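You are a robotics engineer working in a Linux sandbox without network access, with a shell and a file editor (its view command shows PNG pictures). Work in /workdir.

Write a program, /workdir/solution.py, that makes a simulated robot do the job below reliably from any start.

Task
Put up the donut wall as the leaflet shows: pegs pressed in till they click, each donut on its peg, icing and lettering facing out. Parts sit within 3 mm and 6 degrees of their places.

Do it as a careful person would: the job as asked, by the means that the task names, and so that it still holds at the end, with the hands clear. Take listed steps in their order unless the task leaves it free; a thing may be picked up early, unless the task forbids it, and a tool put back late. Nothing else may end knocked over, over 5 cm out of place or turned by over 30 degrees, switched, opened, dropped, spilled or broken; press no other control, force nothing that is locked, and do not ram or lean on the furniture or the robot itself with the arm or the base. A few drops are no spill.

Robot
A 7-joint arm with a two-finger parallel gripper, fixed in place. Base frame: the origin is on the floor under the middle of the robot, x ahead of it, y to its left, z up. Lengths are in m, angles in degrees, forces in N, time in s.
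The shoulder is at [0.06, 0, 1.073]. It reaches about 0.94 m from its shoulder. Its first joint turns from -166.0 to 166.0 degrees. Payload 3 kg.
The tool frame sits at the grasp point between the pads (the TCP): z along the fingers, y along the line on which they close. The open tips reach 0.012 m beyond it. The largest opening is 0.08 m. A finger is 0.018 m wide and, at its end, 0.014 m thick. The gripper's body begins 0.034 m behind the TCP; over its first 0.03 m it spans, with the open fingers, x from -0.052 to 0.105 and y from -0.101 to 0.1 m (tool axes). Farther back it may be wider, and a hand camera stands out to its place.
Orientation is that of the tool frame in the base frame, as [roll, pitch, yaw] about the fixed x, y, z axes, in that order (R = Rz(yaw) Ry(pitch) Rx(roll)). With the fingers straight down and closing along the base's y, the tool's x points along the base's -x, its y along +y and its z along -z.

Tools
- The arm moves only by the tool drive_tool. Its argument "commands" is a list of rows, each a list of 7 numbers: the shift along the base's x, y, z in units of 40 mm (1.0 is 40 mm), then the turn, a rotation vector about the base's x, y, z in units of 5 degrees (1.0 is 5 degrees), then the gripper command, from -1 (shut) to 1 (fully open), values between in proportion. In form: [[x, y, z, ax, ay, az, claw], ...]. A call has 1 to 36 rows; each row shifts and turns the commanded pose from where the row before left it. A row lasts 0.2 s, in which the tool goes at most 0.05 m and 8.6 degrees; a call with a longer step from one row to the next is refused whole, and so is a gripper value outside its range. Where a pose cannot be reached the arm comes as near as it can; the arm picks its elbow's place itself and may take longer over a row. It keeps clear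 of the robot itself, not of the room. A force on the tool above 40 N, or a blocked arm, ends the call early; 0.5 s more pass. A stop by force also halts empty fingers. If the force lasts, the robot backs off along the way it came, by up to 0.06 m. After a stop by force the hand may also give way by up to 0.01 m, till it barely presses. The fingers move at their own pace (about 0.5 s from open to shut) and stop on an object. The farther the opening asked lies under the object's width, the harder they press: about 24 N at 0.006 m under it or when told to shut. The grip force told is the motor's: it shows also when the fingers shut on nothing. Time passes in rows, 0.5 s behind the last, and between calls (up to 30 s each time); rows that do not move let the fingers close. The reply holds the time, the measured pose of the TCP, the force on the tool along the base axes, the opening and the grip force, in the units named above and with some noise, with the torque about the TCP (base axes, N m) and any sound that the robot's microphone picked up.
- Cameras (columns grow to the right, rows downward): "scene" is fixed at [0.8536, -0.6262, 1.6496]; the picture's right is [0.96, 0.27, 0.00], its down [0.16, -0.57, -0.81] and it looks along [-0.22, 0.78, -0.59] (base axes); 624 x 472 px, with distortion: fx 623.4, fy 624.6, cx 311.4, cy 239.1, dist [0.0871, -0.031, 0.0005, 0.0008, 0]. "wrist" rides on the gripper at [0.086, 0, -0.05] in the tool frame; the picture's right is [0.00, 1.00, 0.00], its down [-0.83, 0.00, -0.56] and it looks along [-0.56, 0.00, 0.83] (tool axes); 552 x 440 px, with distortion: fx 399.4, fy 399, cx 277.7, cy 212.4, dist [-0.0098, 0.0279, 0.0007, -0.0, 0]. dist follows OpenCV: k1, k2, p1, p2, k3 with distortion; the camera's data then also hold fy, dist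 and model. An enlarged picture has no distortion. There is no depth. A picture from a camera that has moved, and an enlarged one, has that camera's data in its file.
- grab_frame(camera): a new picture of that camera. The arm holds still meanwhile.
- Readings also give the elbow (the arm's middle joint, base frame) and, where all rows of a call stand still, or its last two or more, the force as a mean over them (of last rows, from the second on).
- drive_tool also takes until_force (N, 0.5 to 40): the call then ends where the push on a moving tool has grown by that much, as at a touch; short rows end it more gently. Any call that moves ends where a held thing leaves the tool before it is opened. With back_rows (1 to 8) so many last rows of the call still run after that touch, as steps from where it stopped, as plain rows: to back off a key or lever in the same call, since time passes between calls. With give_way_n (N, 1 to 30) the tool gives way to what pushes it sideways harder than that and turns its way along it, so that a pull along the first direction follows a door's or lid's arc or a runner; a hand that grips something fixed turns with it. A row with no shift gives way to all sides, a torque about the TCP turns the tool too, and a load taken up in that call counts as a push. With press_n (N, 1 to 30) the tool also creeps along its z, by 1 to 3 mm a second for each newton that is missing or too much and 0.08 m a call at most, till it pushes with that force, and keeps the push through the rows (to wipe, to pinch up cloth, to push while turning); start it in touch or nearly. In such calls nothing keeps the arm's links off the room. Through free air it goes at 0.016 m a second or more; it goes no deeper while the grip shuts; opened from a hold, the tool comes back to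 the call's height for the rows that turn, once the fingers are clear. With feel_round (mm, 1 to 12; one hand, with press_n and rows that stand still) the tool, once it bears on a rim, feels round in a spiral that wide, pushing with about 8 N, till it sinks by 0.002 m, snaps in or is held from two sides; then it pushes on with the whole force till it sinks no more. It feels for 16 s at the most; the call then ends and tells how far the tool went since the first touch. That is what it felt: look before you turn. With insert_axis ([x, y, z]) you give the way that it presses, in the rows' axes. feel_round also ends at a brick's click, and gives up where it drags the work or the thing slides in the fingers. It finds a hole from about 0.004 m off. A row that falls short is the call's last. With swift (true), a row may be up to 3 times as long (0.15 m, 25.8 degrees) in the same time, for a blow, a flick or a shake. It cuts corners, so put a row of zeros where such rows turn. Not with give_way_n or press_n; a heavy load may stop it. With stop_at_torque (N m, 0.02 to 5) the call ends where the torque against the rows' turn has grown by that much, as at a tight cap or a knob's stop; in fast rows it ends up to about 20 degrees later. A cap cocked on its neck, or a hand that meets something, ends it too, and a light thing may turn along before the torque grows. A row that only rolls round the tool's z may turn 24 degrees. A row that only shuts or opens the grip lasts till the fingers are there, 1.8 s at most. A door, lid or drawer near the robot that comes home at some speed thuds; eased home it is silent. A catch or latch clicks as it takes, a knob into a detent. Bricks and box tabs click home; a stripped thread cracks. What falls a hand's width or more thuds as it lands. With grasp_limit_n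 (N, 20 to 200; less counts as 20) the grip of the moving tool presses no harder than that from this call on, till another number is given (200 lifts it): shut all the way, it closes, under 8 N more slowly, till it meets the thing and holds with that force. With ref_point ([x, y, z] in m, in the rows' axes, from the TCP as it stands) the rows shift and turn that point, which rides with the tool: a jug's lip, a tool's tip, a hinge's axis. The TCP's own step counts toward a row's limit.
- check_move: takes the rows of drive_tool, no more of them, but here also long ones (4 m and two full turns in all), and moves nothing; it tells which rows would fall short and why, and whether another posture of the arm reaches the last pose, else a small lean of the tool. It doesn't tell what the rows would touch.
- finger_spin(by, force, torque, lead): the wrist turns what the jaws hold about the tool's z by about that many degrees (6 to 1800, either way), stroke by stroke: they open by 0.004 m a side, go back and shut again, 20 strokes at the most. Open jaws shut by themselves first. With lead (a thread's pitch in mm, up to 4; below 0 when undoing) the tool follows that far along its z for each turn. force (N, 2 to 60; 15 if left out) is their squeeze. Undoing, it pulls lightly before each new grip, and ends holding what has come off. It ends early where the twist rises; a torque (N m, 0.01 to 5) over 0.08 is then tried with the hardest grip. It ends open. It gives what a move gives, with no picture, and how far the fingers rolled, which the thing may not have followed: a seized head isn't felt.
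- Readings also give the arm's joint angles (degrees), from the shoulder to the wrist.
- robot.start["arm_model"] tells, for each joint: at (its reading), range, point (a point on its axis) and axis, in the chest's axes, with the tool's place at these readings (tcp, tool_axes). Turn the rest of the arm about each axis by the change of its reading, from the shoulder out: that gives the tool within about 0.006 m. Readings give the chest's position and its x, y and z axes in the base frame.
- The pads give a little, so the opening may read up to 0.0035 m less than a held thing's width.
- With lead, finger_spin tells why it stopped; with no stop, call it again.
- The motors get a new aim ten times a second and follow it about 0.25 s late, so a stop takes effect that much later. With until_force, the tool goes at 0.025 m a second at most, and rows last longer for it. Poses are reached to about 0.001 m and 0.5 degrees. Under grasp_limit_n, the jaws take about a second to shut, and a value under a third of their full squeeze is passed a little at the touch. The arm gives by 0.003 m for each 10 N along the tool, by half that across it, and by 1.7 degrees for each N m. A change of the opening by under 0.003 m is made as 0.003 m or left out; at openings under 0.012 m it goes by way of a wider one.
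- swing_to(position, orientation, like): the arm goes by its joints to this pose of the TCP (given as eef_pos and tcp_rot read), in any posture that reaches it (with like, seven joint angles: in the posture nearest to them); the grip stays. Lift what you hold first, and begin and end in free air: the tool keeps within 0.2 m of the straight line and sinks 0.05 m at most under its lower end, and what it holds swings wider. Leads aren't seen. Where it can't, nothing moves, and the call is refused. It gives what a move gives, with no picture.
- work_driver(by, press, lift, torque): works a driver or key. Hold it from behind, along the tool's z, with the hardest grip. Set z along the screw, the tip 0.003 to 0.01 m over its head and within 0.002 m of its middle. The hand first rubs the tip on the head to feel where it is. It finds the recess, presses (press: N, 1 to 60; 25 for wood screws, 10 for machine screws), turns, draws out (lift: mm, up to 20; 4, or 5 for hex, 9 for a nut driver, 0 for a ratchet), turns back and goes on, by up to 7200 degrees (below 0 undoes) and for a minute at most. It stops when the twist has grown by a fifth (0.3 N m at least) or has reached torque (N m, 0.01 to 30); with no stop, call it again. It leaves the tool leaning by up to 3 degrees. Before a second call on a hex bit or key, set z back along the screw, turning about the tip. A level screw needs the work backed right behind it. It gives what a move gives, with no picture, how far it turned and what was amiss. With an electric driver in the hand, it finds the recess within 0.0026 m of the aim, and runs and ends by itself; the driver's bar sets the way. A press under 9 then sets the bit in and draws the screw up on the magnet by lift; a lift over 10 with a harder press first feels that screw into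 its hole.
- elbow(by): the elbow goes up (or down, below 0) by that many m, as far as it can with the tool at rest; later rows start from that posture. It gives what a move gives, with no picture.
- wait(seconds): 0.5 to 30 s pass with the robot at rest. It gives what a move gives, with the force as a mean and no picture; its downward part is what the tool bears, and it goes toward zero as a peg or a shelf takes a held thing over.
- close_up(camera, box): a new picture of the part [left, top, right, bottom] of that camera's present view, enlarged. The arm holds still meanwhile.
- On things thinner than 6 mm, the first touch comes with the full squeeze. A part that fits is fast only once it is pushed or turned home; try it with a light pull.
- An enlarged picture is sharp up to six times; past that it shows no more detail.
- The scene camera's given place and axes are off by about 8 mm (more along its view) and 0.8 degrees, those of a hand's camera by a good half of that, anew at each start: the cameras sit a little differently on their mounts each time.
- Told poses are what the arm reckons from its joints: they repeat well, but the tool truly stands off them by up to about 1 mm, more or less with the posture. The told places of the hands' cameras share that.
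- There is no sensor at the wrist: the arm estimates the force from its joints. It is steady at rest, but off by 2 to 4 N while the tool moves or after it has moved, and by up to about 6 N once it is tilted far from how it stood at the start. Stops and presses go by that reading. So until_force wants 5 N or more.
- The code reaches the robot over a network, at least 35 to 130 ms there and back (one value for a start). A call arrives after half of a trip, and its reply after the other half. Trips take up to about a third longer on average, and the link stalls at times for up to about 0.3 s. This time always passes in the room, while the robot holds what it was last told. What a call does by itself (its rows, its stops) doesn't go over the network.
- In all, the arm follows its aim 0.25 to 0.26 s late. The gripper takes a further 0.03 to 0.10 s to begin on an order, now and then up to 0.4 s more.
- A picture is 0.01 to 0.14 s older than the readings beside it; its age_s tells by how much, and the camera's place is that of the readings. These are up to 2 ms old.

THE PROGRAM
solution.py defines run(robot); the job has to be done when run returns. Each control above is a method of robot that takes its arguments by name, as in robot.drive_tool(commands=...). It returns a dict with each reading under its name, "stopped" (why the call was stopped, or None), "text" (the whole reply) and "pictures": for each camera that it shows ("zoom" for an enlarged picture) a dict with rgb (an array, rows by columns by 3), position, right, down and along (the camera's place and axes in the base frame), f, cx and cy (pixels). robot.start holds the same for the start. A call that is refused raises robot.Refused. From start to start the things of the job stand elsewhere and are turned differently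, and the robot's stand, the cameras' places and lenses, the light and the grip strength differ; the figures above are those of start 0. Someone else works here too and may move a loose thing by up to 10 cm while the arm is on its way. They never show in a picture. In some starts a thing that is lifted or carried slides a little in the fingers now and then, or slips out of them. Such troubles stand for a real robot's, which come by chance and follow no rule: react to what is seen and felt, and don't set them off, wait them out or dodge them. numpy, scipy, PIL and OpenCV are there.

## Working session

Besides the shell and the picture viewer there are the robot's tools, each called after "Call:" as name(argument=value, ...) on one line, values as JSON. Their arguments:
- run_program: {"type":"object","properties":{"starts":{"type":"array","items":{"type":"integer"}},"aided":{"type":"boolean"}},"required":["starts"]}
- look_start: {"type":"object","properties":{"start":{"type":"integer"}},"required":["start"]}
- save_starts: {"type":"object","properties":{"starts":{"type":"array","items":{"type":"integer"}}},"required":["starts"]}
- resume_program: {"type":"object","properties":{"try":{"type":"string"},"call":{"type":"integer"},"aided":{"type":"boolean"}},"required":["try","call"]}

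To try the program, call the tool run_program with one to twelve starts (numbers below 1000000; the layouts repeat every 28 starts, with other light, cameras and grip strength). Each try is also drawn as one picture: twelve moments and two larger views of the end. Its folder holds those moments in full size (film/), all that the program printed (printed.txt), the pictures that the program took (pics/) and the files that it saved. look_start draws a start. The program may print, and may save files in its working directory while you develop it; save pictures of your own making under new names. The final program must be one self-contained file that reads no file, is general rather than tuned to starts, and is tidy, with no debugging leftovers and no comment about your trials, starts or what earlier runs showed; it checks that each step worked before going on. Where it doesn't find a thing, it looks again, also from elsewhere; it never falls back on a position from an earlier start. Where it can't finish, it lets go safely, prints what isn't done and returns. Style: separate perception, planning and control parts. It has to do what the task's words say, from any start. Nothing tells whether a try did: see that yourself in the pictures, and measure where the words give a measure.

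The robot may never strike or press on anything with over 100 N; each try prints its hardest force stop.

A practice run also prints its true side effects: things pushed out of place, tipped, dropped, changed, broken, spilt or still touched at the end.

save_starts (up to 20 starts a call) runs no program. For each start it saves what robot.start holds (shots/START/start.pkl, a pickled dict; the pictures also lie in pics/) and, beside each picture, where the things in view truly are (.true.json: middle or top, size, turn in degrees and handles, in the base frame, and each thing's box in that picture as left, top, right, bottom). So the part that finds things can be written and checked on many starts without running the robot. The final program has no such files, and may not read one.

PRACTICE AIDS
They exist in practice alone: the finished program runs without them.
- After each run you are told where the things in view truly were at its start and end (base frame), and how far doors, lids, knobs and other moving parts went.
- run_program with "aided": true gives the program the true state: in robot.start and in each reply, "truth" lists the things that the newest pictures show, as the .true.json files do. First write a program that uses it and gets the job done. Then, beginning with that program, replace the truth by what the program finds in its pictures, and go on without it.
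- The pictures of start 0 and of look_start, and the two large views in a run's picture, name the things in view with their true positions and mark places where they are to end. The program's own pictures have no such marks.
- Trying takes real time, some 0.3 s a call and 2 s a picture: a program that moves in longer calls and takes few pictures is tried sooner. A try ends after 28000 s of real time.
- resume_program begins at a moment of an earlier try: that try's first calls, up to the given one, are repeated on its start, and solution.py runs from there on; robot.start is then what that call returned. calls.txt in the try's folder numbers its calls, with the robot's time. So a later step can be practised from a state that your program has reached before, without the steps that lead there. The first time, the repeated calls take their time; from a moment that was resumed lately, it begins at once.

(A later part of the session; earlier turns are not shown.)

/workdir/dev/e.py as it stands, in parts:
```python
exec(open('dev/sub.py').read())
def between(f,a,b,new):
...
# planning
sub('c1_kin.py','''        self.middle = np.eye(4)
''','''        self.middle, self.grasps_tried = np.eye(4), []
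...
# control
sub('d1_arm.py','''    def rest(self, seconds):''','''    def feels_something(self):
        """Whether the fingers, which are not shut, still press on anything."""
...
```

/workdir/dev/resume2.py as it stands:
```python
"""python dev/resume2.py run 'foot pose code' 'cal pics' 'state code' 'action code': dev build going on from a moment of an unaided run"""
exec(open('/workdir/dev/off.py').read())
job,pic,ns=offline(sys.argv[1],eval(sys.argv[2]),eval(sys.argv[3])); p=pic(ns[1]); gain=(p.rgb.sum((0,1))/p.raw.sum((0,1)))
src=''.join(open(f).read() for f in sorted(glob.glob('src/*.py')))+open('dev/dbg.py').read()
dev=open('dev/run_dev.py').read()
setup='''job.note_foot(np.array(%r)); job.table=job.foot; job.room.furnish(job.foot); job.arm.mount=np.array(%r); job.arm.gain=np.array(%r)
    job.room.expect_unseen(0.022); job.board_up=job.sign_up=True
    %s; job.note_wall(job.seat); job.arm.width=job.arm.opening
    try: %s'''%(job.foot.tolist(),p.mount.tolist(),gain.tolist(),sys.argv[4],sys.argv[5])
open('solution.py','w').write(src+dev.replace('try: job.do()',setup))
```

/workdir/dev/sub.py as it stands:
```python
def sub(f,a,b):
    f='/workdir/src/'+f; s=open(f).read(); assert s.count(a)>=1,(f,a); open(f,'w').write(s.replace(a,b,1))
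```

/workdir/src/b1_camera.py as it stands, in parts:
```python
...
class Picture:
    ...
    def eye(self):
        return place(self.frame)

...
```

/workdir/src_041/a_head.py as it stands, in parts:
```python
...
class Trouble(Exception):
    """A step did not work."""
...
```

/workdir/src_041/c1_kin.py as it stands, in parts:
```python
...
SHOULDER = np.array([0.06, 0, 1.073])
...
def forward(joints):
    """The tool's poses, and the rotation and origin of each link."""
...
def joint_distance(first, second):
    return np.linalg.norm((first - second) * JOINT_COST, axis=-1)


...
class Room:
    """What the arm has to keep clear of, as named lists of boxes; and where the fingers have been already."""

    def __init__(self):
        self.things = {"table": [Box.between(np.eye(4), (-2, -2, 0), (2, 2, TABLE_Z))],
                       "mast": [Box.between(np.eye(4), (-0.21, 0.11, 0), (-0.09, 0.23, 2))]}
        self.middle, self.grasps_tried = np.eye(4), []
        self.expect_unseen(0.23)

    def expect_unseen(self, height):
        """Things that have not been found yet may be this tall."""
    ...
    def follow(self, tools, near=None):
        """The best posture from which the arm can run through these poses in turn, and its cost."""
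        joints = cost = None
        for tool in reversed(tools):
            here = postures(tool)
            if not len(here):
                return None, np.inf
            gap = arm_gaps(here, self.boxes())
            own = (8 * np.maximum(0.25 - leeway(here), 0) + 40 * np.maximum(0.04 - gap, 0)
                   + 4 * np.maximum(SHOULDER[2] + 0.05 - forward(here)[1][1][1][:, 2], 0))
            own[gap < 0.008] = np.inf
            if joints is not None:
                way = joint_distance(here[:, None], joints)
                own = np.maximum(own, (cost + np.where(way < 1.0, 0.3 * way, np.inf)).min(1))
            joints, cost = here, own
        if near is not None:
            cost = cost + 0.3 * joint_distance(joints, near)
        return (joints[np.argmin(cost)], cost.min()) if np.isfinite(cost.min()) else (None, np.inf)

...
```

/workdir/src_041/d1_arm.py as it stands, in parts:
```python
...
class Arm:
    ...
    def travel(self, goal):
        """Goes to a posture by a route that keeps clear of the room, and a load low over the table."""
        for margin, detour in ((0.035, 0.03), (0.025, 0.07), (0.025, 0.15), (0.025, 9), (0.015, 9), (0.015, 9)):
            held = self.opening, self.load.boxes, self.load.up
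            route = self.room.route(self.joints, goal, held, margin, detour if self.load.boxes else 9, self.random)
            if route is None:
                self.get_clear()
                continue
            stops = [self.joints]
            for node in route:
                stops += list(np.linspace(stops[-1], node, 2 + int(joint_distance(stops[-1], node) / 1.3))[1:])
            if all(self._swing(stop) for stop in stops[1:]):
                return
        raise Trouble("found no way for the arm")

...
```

```bash
cd /workdir && cut -c1-420 runs/046_start120/log.txt | head -40
```

```text
1 swing_to  t 490 p [0.4985, -0.1233, 1.1695] F [-0.2, 1.2, -0.1] op 0.0638 g 0.1 q [81, -42, -73, 104, -28, 109, 30]  
2 PIC #0 hang_donut>find_a_donut>fallen_donut>donut_search>survey>view
3 swing_to  t 493 p [0.3766, -0.0432, 0.8277] F [1.3, 0.0, -0.6] op 0.0638 g 0.1 q [69, -50, -98, 159, -64, 51, 82]  
4 PIC #1 hang_donut>find_a_donut>flat_donut>measure_donut>close_views>view
5 swing_to  t 497 p [0.3786, -0.0239, 0.8282] F [-1.1, 0.7, 0.5] op 0.0638 g 0.0 q [80, -52, -95, 158, -74, 65, 11]  
6 PIC #2 hang_donut>find_a_donut>flat_donut>measure_donut>close_views>view
## measured white [ 0.3707 -0.0338  0.7509] 2.0 2 0.92
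7 REFUSED swing_to it found no way there; nothing moved
8 swing_to  t 501 p [0.3757, -0.031, 0.8193] F [-0.7, 0.3, 0.6] op 0.0638 g 0.0 q [75, -49, -97, 160, -79, 56, 21]  
9 REFUSED swing_to it found no way there; nothing moved
10 REFUSED swing_to it found no way there; nothing moved
11 REFUSED swing_to it found no way there; nothing moved
12 REFUSED swing_to it found no way there; nothing moved
13 swing_to  t 502 p [0.3749, -0.0316, 0.8178] F [0.2, 0.7, -0.9] op 0.0638 g 0.1 q [74, -48, -98, 161, -79, 53, 24]  
14 REFUSED swing_to it found no way there; nothing moved
15 REFUSED swing_to it found no way there; nothing moved
16 REFUSED swing_to it found no way there; nothing moved
17 swing_to  t 503 p [0.3735, -0.0314, 0.8162] F [-0.1, 0.9, 1.0] op 0.0638 g 0.2 q [74, -46, -98, 162, -79, 50, 26]  
18 REFUSED swing_to it found no way there; nothing moved
19 REFUSED swing_to it found no way there; nothing moved
20 REFUSED swing_to it found no way there; nothing moved
21 REFUSED swing_to it found no way there; nothing moved
22 REFUSED swing_to it found no way there; nothing moved
23 REFUSED swing_to it found no way there; nothing moved
24 REFUSED swing_to it found no way there; nothing moved
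25 REFUSED swing_to it found no way there; nothing moved
26 REFUSED swing_to it found no way there; nothing moved
27 REFUSED swing_to it found no way there; nothing moved
## hang donut: found no way for the arm
28 swing_to  t 506 p [0.3788, -0.0438, 0.8319] F [-1.7, 1.0, 0.9] op 0.0638 g 0.1 q [68, -50, -97, 159, -63, 51, 82]  
29 PIC #3 hang_donut>find_a_donut>flat_donut>measure_donut>close_views>view
30 swing_to  t 510 p [0.3809, -0.0245, 0.8319] F [0.1, 1.6, -0.2] op 0.0638 g 0.0 q [80, -43, -94, 158, -68, 58, 8]  
31 PIC #4 hang_donut>find_a_donut>flat_donut>measure_donut>close_views>view
## measured white [ 0.3708 -0.0337  0.7508] 2.0 2 0.91
32 REFUSED swing_to it found no way there; nothing moved
33 swing_to  t 514 p [0.3756, -0.0323, 0.8207] F [-0.1, 1.3, -0.2] op 0.0638 g 0.1 q [76, -45, -97, 160, -75, 52, 20]  
34 REFUSED swing_to it found no way there; nothing moved
35 REFUSED swing_to it found no way there; nothing moved
36 REFUSED swing_to it found no way there; nothing moved
37 REFUSED swing_to it found no way there; nothing moved
```

```bash
cd /workdir && python - <<'EOF'
exec(open('dev/sub.py').read())
sub('c1_kin.py','''    """What the arm has to keep clear of, as named lists of boxes; and where the fingers have been already."""
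''','''    """What the arm has to keep clear of, as named lists of boxes; and the grasps and postures that were tried."""
''')
sub('c1_kin.py','''        self.middle, self.grasps_tried = np.eye(4), []
''','''        self.middle, self.grasps_tried, self.postures_missed = np.eye(4), [], []
''')
sub('c1_kin.py','''                   + 4 * np.maximum(SHOULDER[2] + 0.05 - forward(here)[1][1][1][:, 2], 0))
''','''                   + 4 * np.maximum(SHOULDER[2] + 0.05 - forward(here)[1][1][1][:, 2], 0)
                   + 4 * sum(joint_distance(here, missed) < 0.6 for missed in self.postures_missed))
''')
sub('d1_arm.py','''        raise Trouble("found no way for the arm")''','''        self.room.postures_missed.append(goal)
        raise Trouble("found no way for the arm")''')
EOF
python dev/resume2.py 041_start120 'standing(0.625,0.135,0.2)' '[13,15,18,22,25]' "job.pegs_in=set(range(6)); job.donuts_on={0,1,2}" "job.attempt(job.hang_donut,3,tries=5)"
```

```text
(no output)
```

Call:
resume_program(try="041_start120", call=327, aided=true)

```text
start 120: the program ran to its end; ended at 568 s after 90 calls; force stops 0; side effects: none; picture: runs/047_start120/film.png
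truly, at the start (base frame, m): peg board middle [0.614, 0.56, 0.856], turned -22.0 degrees; donut sign middle [0.705, 0.424, 0.761], turned 39.0 degrees; pink ring donut middle [0.436, 0.22, 0.75], turned -118.0 degrees; brown ring donut middle [0.41, 0.115, 0.75], turned 63.0 degrees; white ring donut middle [0.395, -0.126, 0.755], turned 30.0 degrees; white ring donut middle [0.505, 0.011, 0.75], turned -165.0 degrees; pink ring donut middle [0.654, -0.277, 0.757], turned -165.0 degrees; brown ring donut middle [0.601, -0.063, 0.75], turned 111.0 degrees; donut peg middle [0.419, 0.432, 0.773], turned -119.0 degrees; donut peg middle [0.461, 0.409, 0.773], turned -119.0 degrees; donut peg middle [0.503, 0.386, 0.773], turned -119.0 degrees; donut peg middle [0.396, 0.39, 0.773], turned -119.0 degrees; donut peg middle [0.438, 0.367, 0.773], turned -119.0 degrees; donut peg middle [0.48, 0.344, 0.773], turned -119.0 degrees; peg holder middle [0.449, 0.388, 0.748], turned -119.0 degrees; board holder middle [0.614, 0.56, 0.757], turned -112.0 degrees
truly, at the end (base frame, m): peg board middle [0.62, 0.134, 0.856], turned -90.0 degrees; donut sign middle [0.619, 0.134, 0.969], turned -90.0 degrees; pink ring donut middle [0.598, 0.219, 0.903], turned -92.0 degrees; brown ring donut middle [0.597, 0.134, 0.903], turned 85.0 degrees; white ring donut middle [0.596, 0.218, 0.828], turned 86.0 degrees; white ring donut middle [0.597, 0.049, 0.903], turned -99.0 degrees; pink ring donut middle [0.654, -0.277, 0.757], turned -165.0 degrees; brown ring donut middle [0.601, -0.063, 0.75], turned 111.0 degrees; donut peg middle [0.597, 0.219, 0.905], turned 90.0 degrees; donut peg middle [0.597, 0.049, 0.905], turned 90.0 degrees; donut peg middle [0.597, 0.219, 0.831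], turned 91.0 degrees; donut peg middle [0.597, 0.134, 0.905], turned -141.0 degrees; donut peg middle [0.598, 0.134, 0.831], turned 91.0 degrees; donut peg middle [0.597, 0.049, 0.83], turned -93.0 degrees; marble foot middle [0.625, 0.135, 0.756], turned -90.0 degrees; peg holder middle [0.449, 0.388, 0.748], turned -119.0 degrees
```

```bash
cd /workdir; grep -v REFUSED runs/047_start120/log.txt | cut -c1-170 | sed -n 7,60p
```

```text
## measured white [ 0.3709 -0.0334  0.7505] 1.0 2 0.9
8 swing_to  t 501 p [0.3751, -0.031, 0.8191] F [-1.1, 0.0, 1.2] op 0.0638 g 0.0 q [75, -49, -97, 160, -79, 56, 22]  
13 swing_to  t 502 p [0.3748, -0.0316, 0.8174] F [0.4, 0.7, -0.9] op 0.0638 g 0.1 q [74, -47, -98, 161, -79, 52, 24]  
17 swing_to  t 503 p [0.3735, -0.0321, 0.8162] F [-1.2, 1.2, 0.5] op 0.0638 g 0.1 q [74, -46, -98, 162, -79, 49, 26]  
## hang donut: found no way for the arm
28 swing_to  t 506 p [0.3791, -0.0436, 0.8315] F [-1.9, 0.9, 0.8] op 0.0638 g 0.0 q [66, -71, -97, 157, -76, 69, 88]  
29 PIC #3 hang_donut>find_a_donut>flat_donut>measure_donut>close_views>view
30 swing_to  t 511 p [0.3789, -0.0315, 0.8309] F [0.4, 0.9, 0.1] op 0.0638 g 0.1 q [70, -75, -96, 158, -82, 78, -39]  
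31 swing_to  t 515 p [0.3827, -0.0235, 0.832] F [-0.9, 1.1, 0.2] op 0.0638 g 0.2 q [75, -75, -94, 158, -86, 82, -167]  
32 PIC #4 hang_donut>find_a_donut>flat_donut>measure_donut>close_views>view
## measured white [ 0.3709 -0.0338  0.751 ] 2.0 2 0.95
34 swing_to  t 519 p [0.3769, -0.0297, 0.822] F [0.2, 0.7, 0.1] op 0.0638 g 0.1 q [71, -72, -97, 161, -89, 74, -157]  
39 swing_to  t 520 p [0.3756, -0.0303, 0.8193] F [-1.2, 0.9, 0.0] op 0.0638 g 0.0 q [70, -68, -98, 161, -89, 70, -154]  
## hang donut: found no way for the arm
53 swing_to  t 523 p [0.4998, -0.0709, 0.9315] F [-1.8, 0.3, 0.0] op 0.0638 g 0.0 q [58, -21, -76, 154, -120, 22, -155]  
54 swing_to  t 526 p [0.362, -0.0218, 0.8324] F [-0.2, -0.4, -0.4] op 0.0638 g 0.1 q [53, 19, -62, 148, -144, -20, -170]  
55 PIC #5 hang_donut>find_a_donut>flat_donut>measure_donut>close_views>view
56 swing_to  t 529 p [0.4843, -0.0339, 0.8996] F [-2.0, 0.7, -1.8] op 0.0638 g 0.1 q [61, -8, -74, 154, -108, 13, -169]  
57 swing_to  t 530 p [0.3822, -0.0244, 0.8317] F [-1.3, 0.9, 0.1] op 0.0638 g 0.0 q [77, -39, -94, 160, -69, 50, -173]  
58 PIC #6 hang_donut>find_a_donut>flat_donut>measure_donut>close_views>view
## measured white [ 0.3705 -0.0342  0.7505] 1.0 2 0.82
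59 swing_to  t 535 p [0.3829, -0.0411, 0.8142] F [-1.1, 1.6, 0.6] op 0.0638 g 0.1 q [77, -44, -102, 157, -62, 49, -117]  
60 PIC #7 hang_donut>take_donut
## lies there 0.65 0.0005 0.75
61 drive_tool  t 536 p [0.3768, -0.0382, 0.7851] F [-0.3, 0.7, 0.6] op 0.0698 g 0.0 q [83, -45, -110, 156, -68, 45, -114]  
62 drive_tool {'until_force': 8} t 538 p [0.3721, -0.0351, 0.7557] F [0.3, 1.4, 0.5] op 0.0698 g 0.1 q [89, -47, -118, 154, -74, 43, -110]  
63 drive_tool  t 539 p [0.3721, -0.0353, 0.7558] F [0.4, 1.3, 0.5] op 0.0698 g 0.0 q [89, -47, -118, 154, -74, 43, -110]  
64 drive_tool  t 540 p [0.3711, -0.0345, 0.7559] F [0.6, 1.8, 0.5] op 0.0698 g 0.1 q [89, -47, -118, 155, -74, 43, -110]  
65 drive_tool {'grasp_limit_n': 20} t 541 p [0.3711, -0.0346, 0.7559] F [0.7, 2.0, 0.7] op 0.0582 g 0.1 q [89, -47, -118, 155, -74, 43, -110]  
66 drive_tool {'grasp_limit_n': 20} t 541 p [0.3711, -0.0346, 0.756] F [0.8, 1.9, 0.6] op 0.0506 g 1.8 q [89, -47, -118, 155, -74, 43, -110]  
67 wait {'seconds': 0.5} t 542 p [0.3711, -0.0346, 0.756] F [0.6, 1.8, 0.6] op 0.0506 g 1.6 q [89, -47, -118, 155, -74, 43, -110]  
68 wait {'seconds': 0.5} t 544 p [0.3711, -0.0346, 0.756] F [0.6, 1.9, 0.8] op 0.0506 g 1.9 q [89, -47, -118, 155, -74, 43, -110]  
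69 wait {'seconds': 0.5} t 544 p [0.3711, -0.0346, 0.756] F [0.6, 1.9, 0.8] op 0.0506 g 1.7 q [89, -47, -118, 155, -74, 43, -110]  
70 wait {'seconds': 0.5} t 546 p [0.3711, -0.0346, 0.756] F [0.6, 1.8, 0.6] op 0.0506 g 1.5 q [89, -47, -118, 155, -74, 43, -110]  
## clasp 0.0506 [1.6, 1.9, 1.7, 1.5]
71 PIC #8 hang_donut>take_donut>clasp
72 drive_tool  t 547 p [0.3714, -0.0348, 0.7763] F [0.3, -0.1, -1.0] op 0.0506 g 2.1 q [85, -45, -113, 156, -70, 44, -113]  
73 drive_tool  t 548 p [0.371, -0.0354, 0.8166] F [-0.3, 0.9, -0.8] op 0.0506 g 2.0 q [75, -43, -100, 159, -62, 48, -117]  
74 swing_to  t 552 p [0.4701, 0.0483, 0.8896] F [-2.0, -0.4, 0.0] op 0.0506 g 1.4 q [77, 0, -55, 159, -109, 53, -33]  
75 swing_to  t 553 p [0.5145, 0.1963, 0.8763] F [-2.7, -0.6, -0.3] op 0.0506 g 1.6 q [73, 18, -36, 149, -132, 57, -7]  
76 swing_to  t 554 p [0.5247, 0.2192, 0.8314] F [-1.8, 0.2, -0.6] op 0.0506 g 1.8 q [76, 31, -35, 144, -136, 59, 6]  
77 PIC #9 hang_donut
## slid [0.4 0.  0. ] 0.96
## wall [ 0.2 -1.5 -0.8] [-0.1 -0.2  0. ]
78 drive_tool  t 556 p [0.5512, 0.2168, 0.8307] F [-2.6, 0.2, -0.1] op 0.0506 g 1.8 q [73, 33, -35, 140, -138, 57, 6]  
79 drive_tool  t 556 p [0.551, 0.2184, 0.8308] F [-3.0, -1.1, -2.0] op 0.0506 g 1.9 q [73, 33, -35, 140, -138, 57, 6]  
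80 PIC #10 hang_donut>bring_donut
## slid [-0.3 -0.3  0.4] 0.97
81 drive_tool  t 559 p [0.5927, 0.2173, 0.8304] F [-1.2, -0.1, -0.1] op 0.0506 g 1.5 q [69, 36, -35, 134, -141, 54, 7]  
82 PIC #11 hang_donut>release_donut>bring_donut
## slid [-4.3 -1.2  6.6] 0.82
83 drive_tool  t 561 p [0.591, 0.2174, 0.834] F [-2.4, -1.2, 0.9] op 0.0506 g 1.6 q [71, 40, -36, 135, -138, 62, 9]  
84 PIC #12 hang_donut>release_donut>bring_donut
## slid [-5.3 -1.4  9.4] 0.75
```

```bash
cd /workdir && cat mkfinal.sh && sh mkfinal.sh && wc solution.py && grep -n "DEV" solution.py | head; awk 'length>120' solution.py | wc -l; diff solution.py dev/final_041.py | head -300
```

```text
cd /workdir; python dev/final.py
unused numpy 16
2706 lines; longest 120
  2706  15964 137453 solution.py
0
366,367c366,367
< def grid(*axes):
<     return np.stack(np.meshgrid(*axes, indexing="ij"), -1).reshape(-1, len(axes))
---
> def grid(xs, ys, zs):
>     return np.stack(np.meshgrid(xs, ys, zs, indexing="ij"), -1).reshape(-1, 3)
886,887c886
<     Its sprinkles are matched. A step is a roll about its own axis, which is of no account afterwards, a tilt
<     about the line that joins the pads, and a shift between them along its x and z.
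---
>     Its sprinkles are matched; it can shift between the pads, and turn about the line that joins them.
893,896c892,894
<     def in_room(picture, steps):
<         turned = spots @ Rotation.from_euler("zy", steps[:, :2], degrees=True).as_matrix().swapaxes(1, 2)
<         squashed = turned * (1, picture.opening / (2 * DONUT_RADIUS), 1)
<         return carry(picture.tool @ inverse(hold), squashed + steps[:, None, 2:] @ np.array([X, Z]))
---
>     def in_room(picture, step):
>         squashed = spots * (1, picture.opening / (2 * DONUT_RADIUS), 1)
>         return carry(picture.tool @ inverse(hold) @ nudge([step[0], 0, step[1], 0, step[2], 0]), squashed)
898d895
<     still = np.zeros((1, 4))
900c897
<     spots = spots[facing & first.shows(in_room(first, still)[0], rim=8)]
---
>     spots = spots[facing & first.shows(in_room(first, np.zeros(3)), rim=8)]
903c900
<     wanted = unit(first.sample(first.project(in_room(first, still)), sprinkles(first)).ravel())
---
>     wanted = unit(first.sample(first.project(in_room(first, np.zeros(3))), sprinkles(first)).ravel())
906,920c903,910
<     def likeness(steps):
<         found = second.sample(second.project(in_room(second, steps)), pattern).reshape(len(steps), -1)
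<         return unit(found) @ wanted - 0.001 * np.sum((steps / (4, 4, 0.002, 0.002)) ** 2, 1)
< 
<     def climb(step):
<         for size in (0.7, 0.35, 0.15):
<             around = size * grid(*[either_way(1)] * 4) * (3, 4, 0.0012, 0.0012)
<             while better := np.argmax(likeness(step + around)):
<                 step = step + around[better]
<         return step
< 
<     steps = grid(np.r_[-4:5] * 4.0, np.r_[-3:4] * 8.0, np.r_[-8:9] * 0.0012, np.r_[-3:4] * 0.0024)
<     steps = np.array([climb(step) for step in (*still, *steps[np.argsort(-likeness(steps))[:5]])])
<     match, (_, tilt, x, z) = max(zip(likeness(steps), map(tuple, steps)))
<     return nudge([x, 0, z, 0, tilt, 0]) if match > 0.58 else None
---
>     def likeness(step):
>         found = second.sample(second.project(in_room(second, step)), pattern).ravel()
>         return unit(found) @ wanted - 0.001 * np.sum((step / (0.002, 0.002, 4)) ** 2)
> 
>     best = np.zeros(3)
>     for size, count in ((1, 6), (0.4, 2), (0.15, 2)):
>         best = max(best + size * grid(*[np.arange(-count, count + 1)] * 3) * (0.0012, 0.0012, 4), key=likeness)
>     return nudge([best[0], 0, best[1], 0, best[2], 0]) if likeness(best) > 0.45 else None
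1220c1210
<     """What the arm has to keep clear of, as named lists of boxes; and the grasps and postures that were tried."""
---
>     """What the arm has to keep clear of, as named lists of boxes; and where the fingers have been already."""
1225c1215
<         self.middle, self.grasps_tried, self.postures_missed = np.eye(4), [], []
---
>         self.middle, self.grasps_tried = np.eye(4), []
1282,1283c1272
<                    + 4 * np.maximum(SHOULDER[2] + 0.05 - forward(here)[1][1][1][:, 2], 0)
<                    + 4 * sum(joint_distance(here, missed) < 0.6 for missed in self.postures_missed))
---
>                    + 4 * np.maximum(SHOULDER[2] + 0.05 - forward(here)[1][1][1][:, 2], 0))
1487,1491d1475
< # Nearly level holds, for a donut that lies on the foot under the pegs, either way up.
< LEDGE_HOLDS = [(3 + 200 * back + 100 * height,
<                 turn(X, flip) @ downward((0, 0, height), azimuth) @ turn(Y, tilt) @ shift(0, 0, -back))
<                for flip, azimuth, tilt, height, back
<                in itertools.product((0, 180), range(0, 360, 10), (70, 75, 80), (0.0045, 0.006), (0.002, 0.005))]
1542,1554d1525
< def way_up(room, tool, carried, height):
<     """The two poses by which the hand lifts what it carries; from under the pegs, it draws it out first."""
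<     overhead = room.boxes_of("hung pegs", "hung donuts")
<     ways = [[shift(rise * Z - out * room.middle[:3, 0]) @ tool for rise in (first, height)]
<             for out in (0, 0.015, 0.03, 0.045, 0.06) for first in (0.02, 0.01, 0.004)]
< 
<     def gap(way):
<         path = np.concatenate([np.linspace(start, end, 8)[1:] for start, end in zip([tool, *way], way)])
<         return min(box_gaps(path, carried, overhead).min(), 0.003) if overhead else 0
< 
<     return max(ways, key=gap)
< 
< 
1724d1694
<         self.room.postures_missed.append(goal)
1862,1868d1831
<     def lift(self, height):
<         """Lifts the thing that has just been taken, gently at first."""
<         arm = self.arm
<         low, high = way_up(self.room, arm.aim, HAND_BOXES + finger_boxes(arm.opening) + arm.load.boxes, height)
<         arm.move(low, speed=0.04)
<         arm.move(high)
< 
2283c2246,2247
<         self.lift(0.075)
---
>         arm.move(shift(0, 0, 0.02) @ arm.aim, speed=0.04)
>         arm.move(shift(0, 0, 0.055) @ arm.aim)
2499c2463
<         self.lift(0.06)
---
>         arm.move(shift(0, 0, 0.06) @ arm.aim, speed=0.1)
2506c2470
<                    for option in self.donut_grasps(donut, picture, TURNING_HOLDS + DONUT_HOLDS + LEDGE_HOLDS)]
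---
>                    for option in self.donut_grasps(donut, picture, TURNING_HOLDS + DONUT_HOLDS)]
2529,2547d2492
<     def checked(self, hold):
<         """The hold that a picture has shown; raises if it has shown none."""
<         if hold is not None:
<             return hold
<         if self.arm.load.present and self.arm.load.present():
<             raise Trouble("the donut has slid too far in the fingers")
<         self.arm.load = Load()
<         raise Dropped("the donut has left the fingers")
< 
<     def bring_donut(self, peg, standoff, hold, hold_in, speed):
<         """Brings the held donut onto the peg's axis, so far from the board, and makes up for a slide on the way."""
<         for _ in range(2):
<             self.arm.arrive(peg @ shift(0, 0, standoff) @ hold, speed, place(inverse(hold)))
<             now = self.checked(hold_in(self.arm.look()))
<             if apart(inverse(now), inverse(hold))[0] < 0.001:
<                 break
<             hold = self.allowing_for(peg, hold, now)
<         return hold
< 
2550c2495,2496
<         self.arm.load = self.arm.load._replace(present=None)
---
>         arm = self.arm
>         arm.load = arm.load._replace(present=None)
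2552c2498,2503
<             self.bring_donut(peg, DONUT_STANDOFF, hold, hold_in, 0.04)
---
>             for _ in range(2):
>                 arm.arrive(peg @ shift(0, 0, DONUT_STANDOFF) @ hold, 0.04, place(inverse(hold)))
>                 now = hold_in(arm.look())
>                 if now is None or apart(inverse(now), inverse(hold))[0] < 0.001:
>                     break
>                 hold = self.allowing_for(peg, hold, now)
2570,2571c2521,2528
<         hold = self.checked(hold_in(picture))
<         board = self.see_wall(picture.behind([box.moved(picture.tool) for box in arm.load.boxes]))
---
>         hold = hold_in(picture)
>         if hold is None:
>             if arm.load.present():
>                 raise Trouble("the donut has slid too far in the fingers")
>             arm.load = Load()
>             raise Dropped("the donut has left the fingers")
>         picture = picture.behind([box.moved(picture.tool) for box in arm.load.boxes])
>         board = self.see_wall(picture)
2573c2530,2531
<         hold = self.bring_donut(peg, 0.058, self.allowing_for(peg, upright_hold(option.hold), hold), hold_in, 0.08)
---
>         hold = self.allowing_for(peg, upright_hold(option.hold), hold)
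>         arm.arrive(peg @ shift(0, 0, 0.058) @ hold, point=place(inverse(hold)))
```

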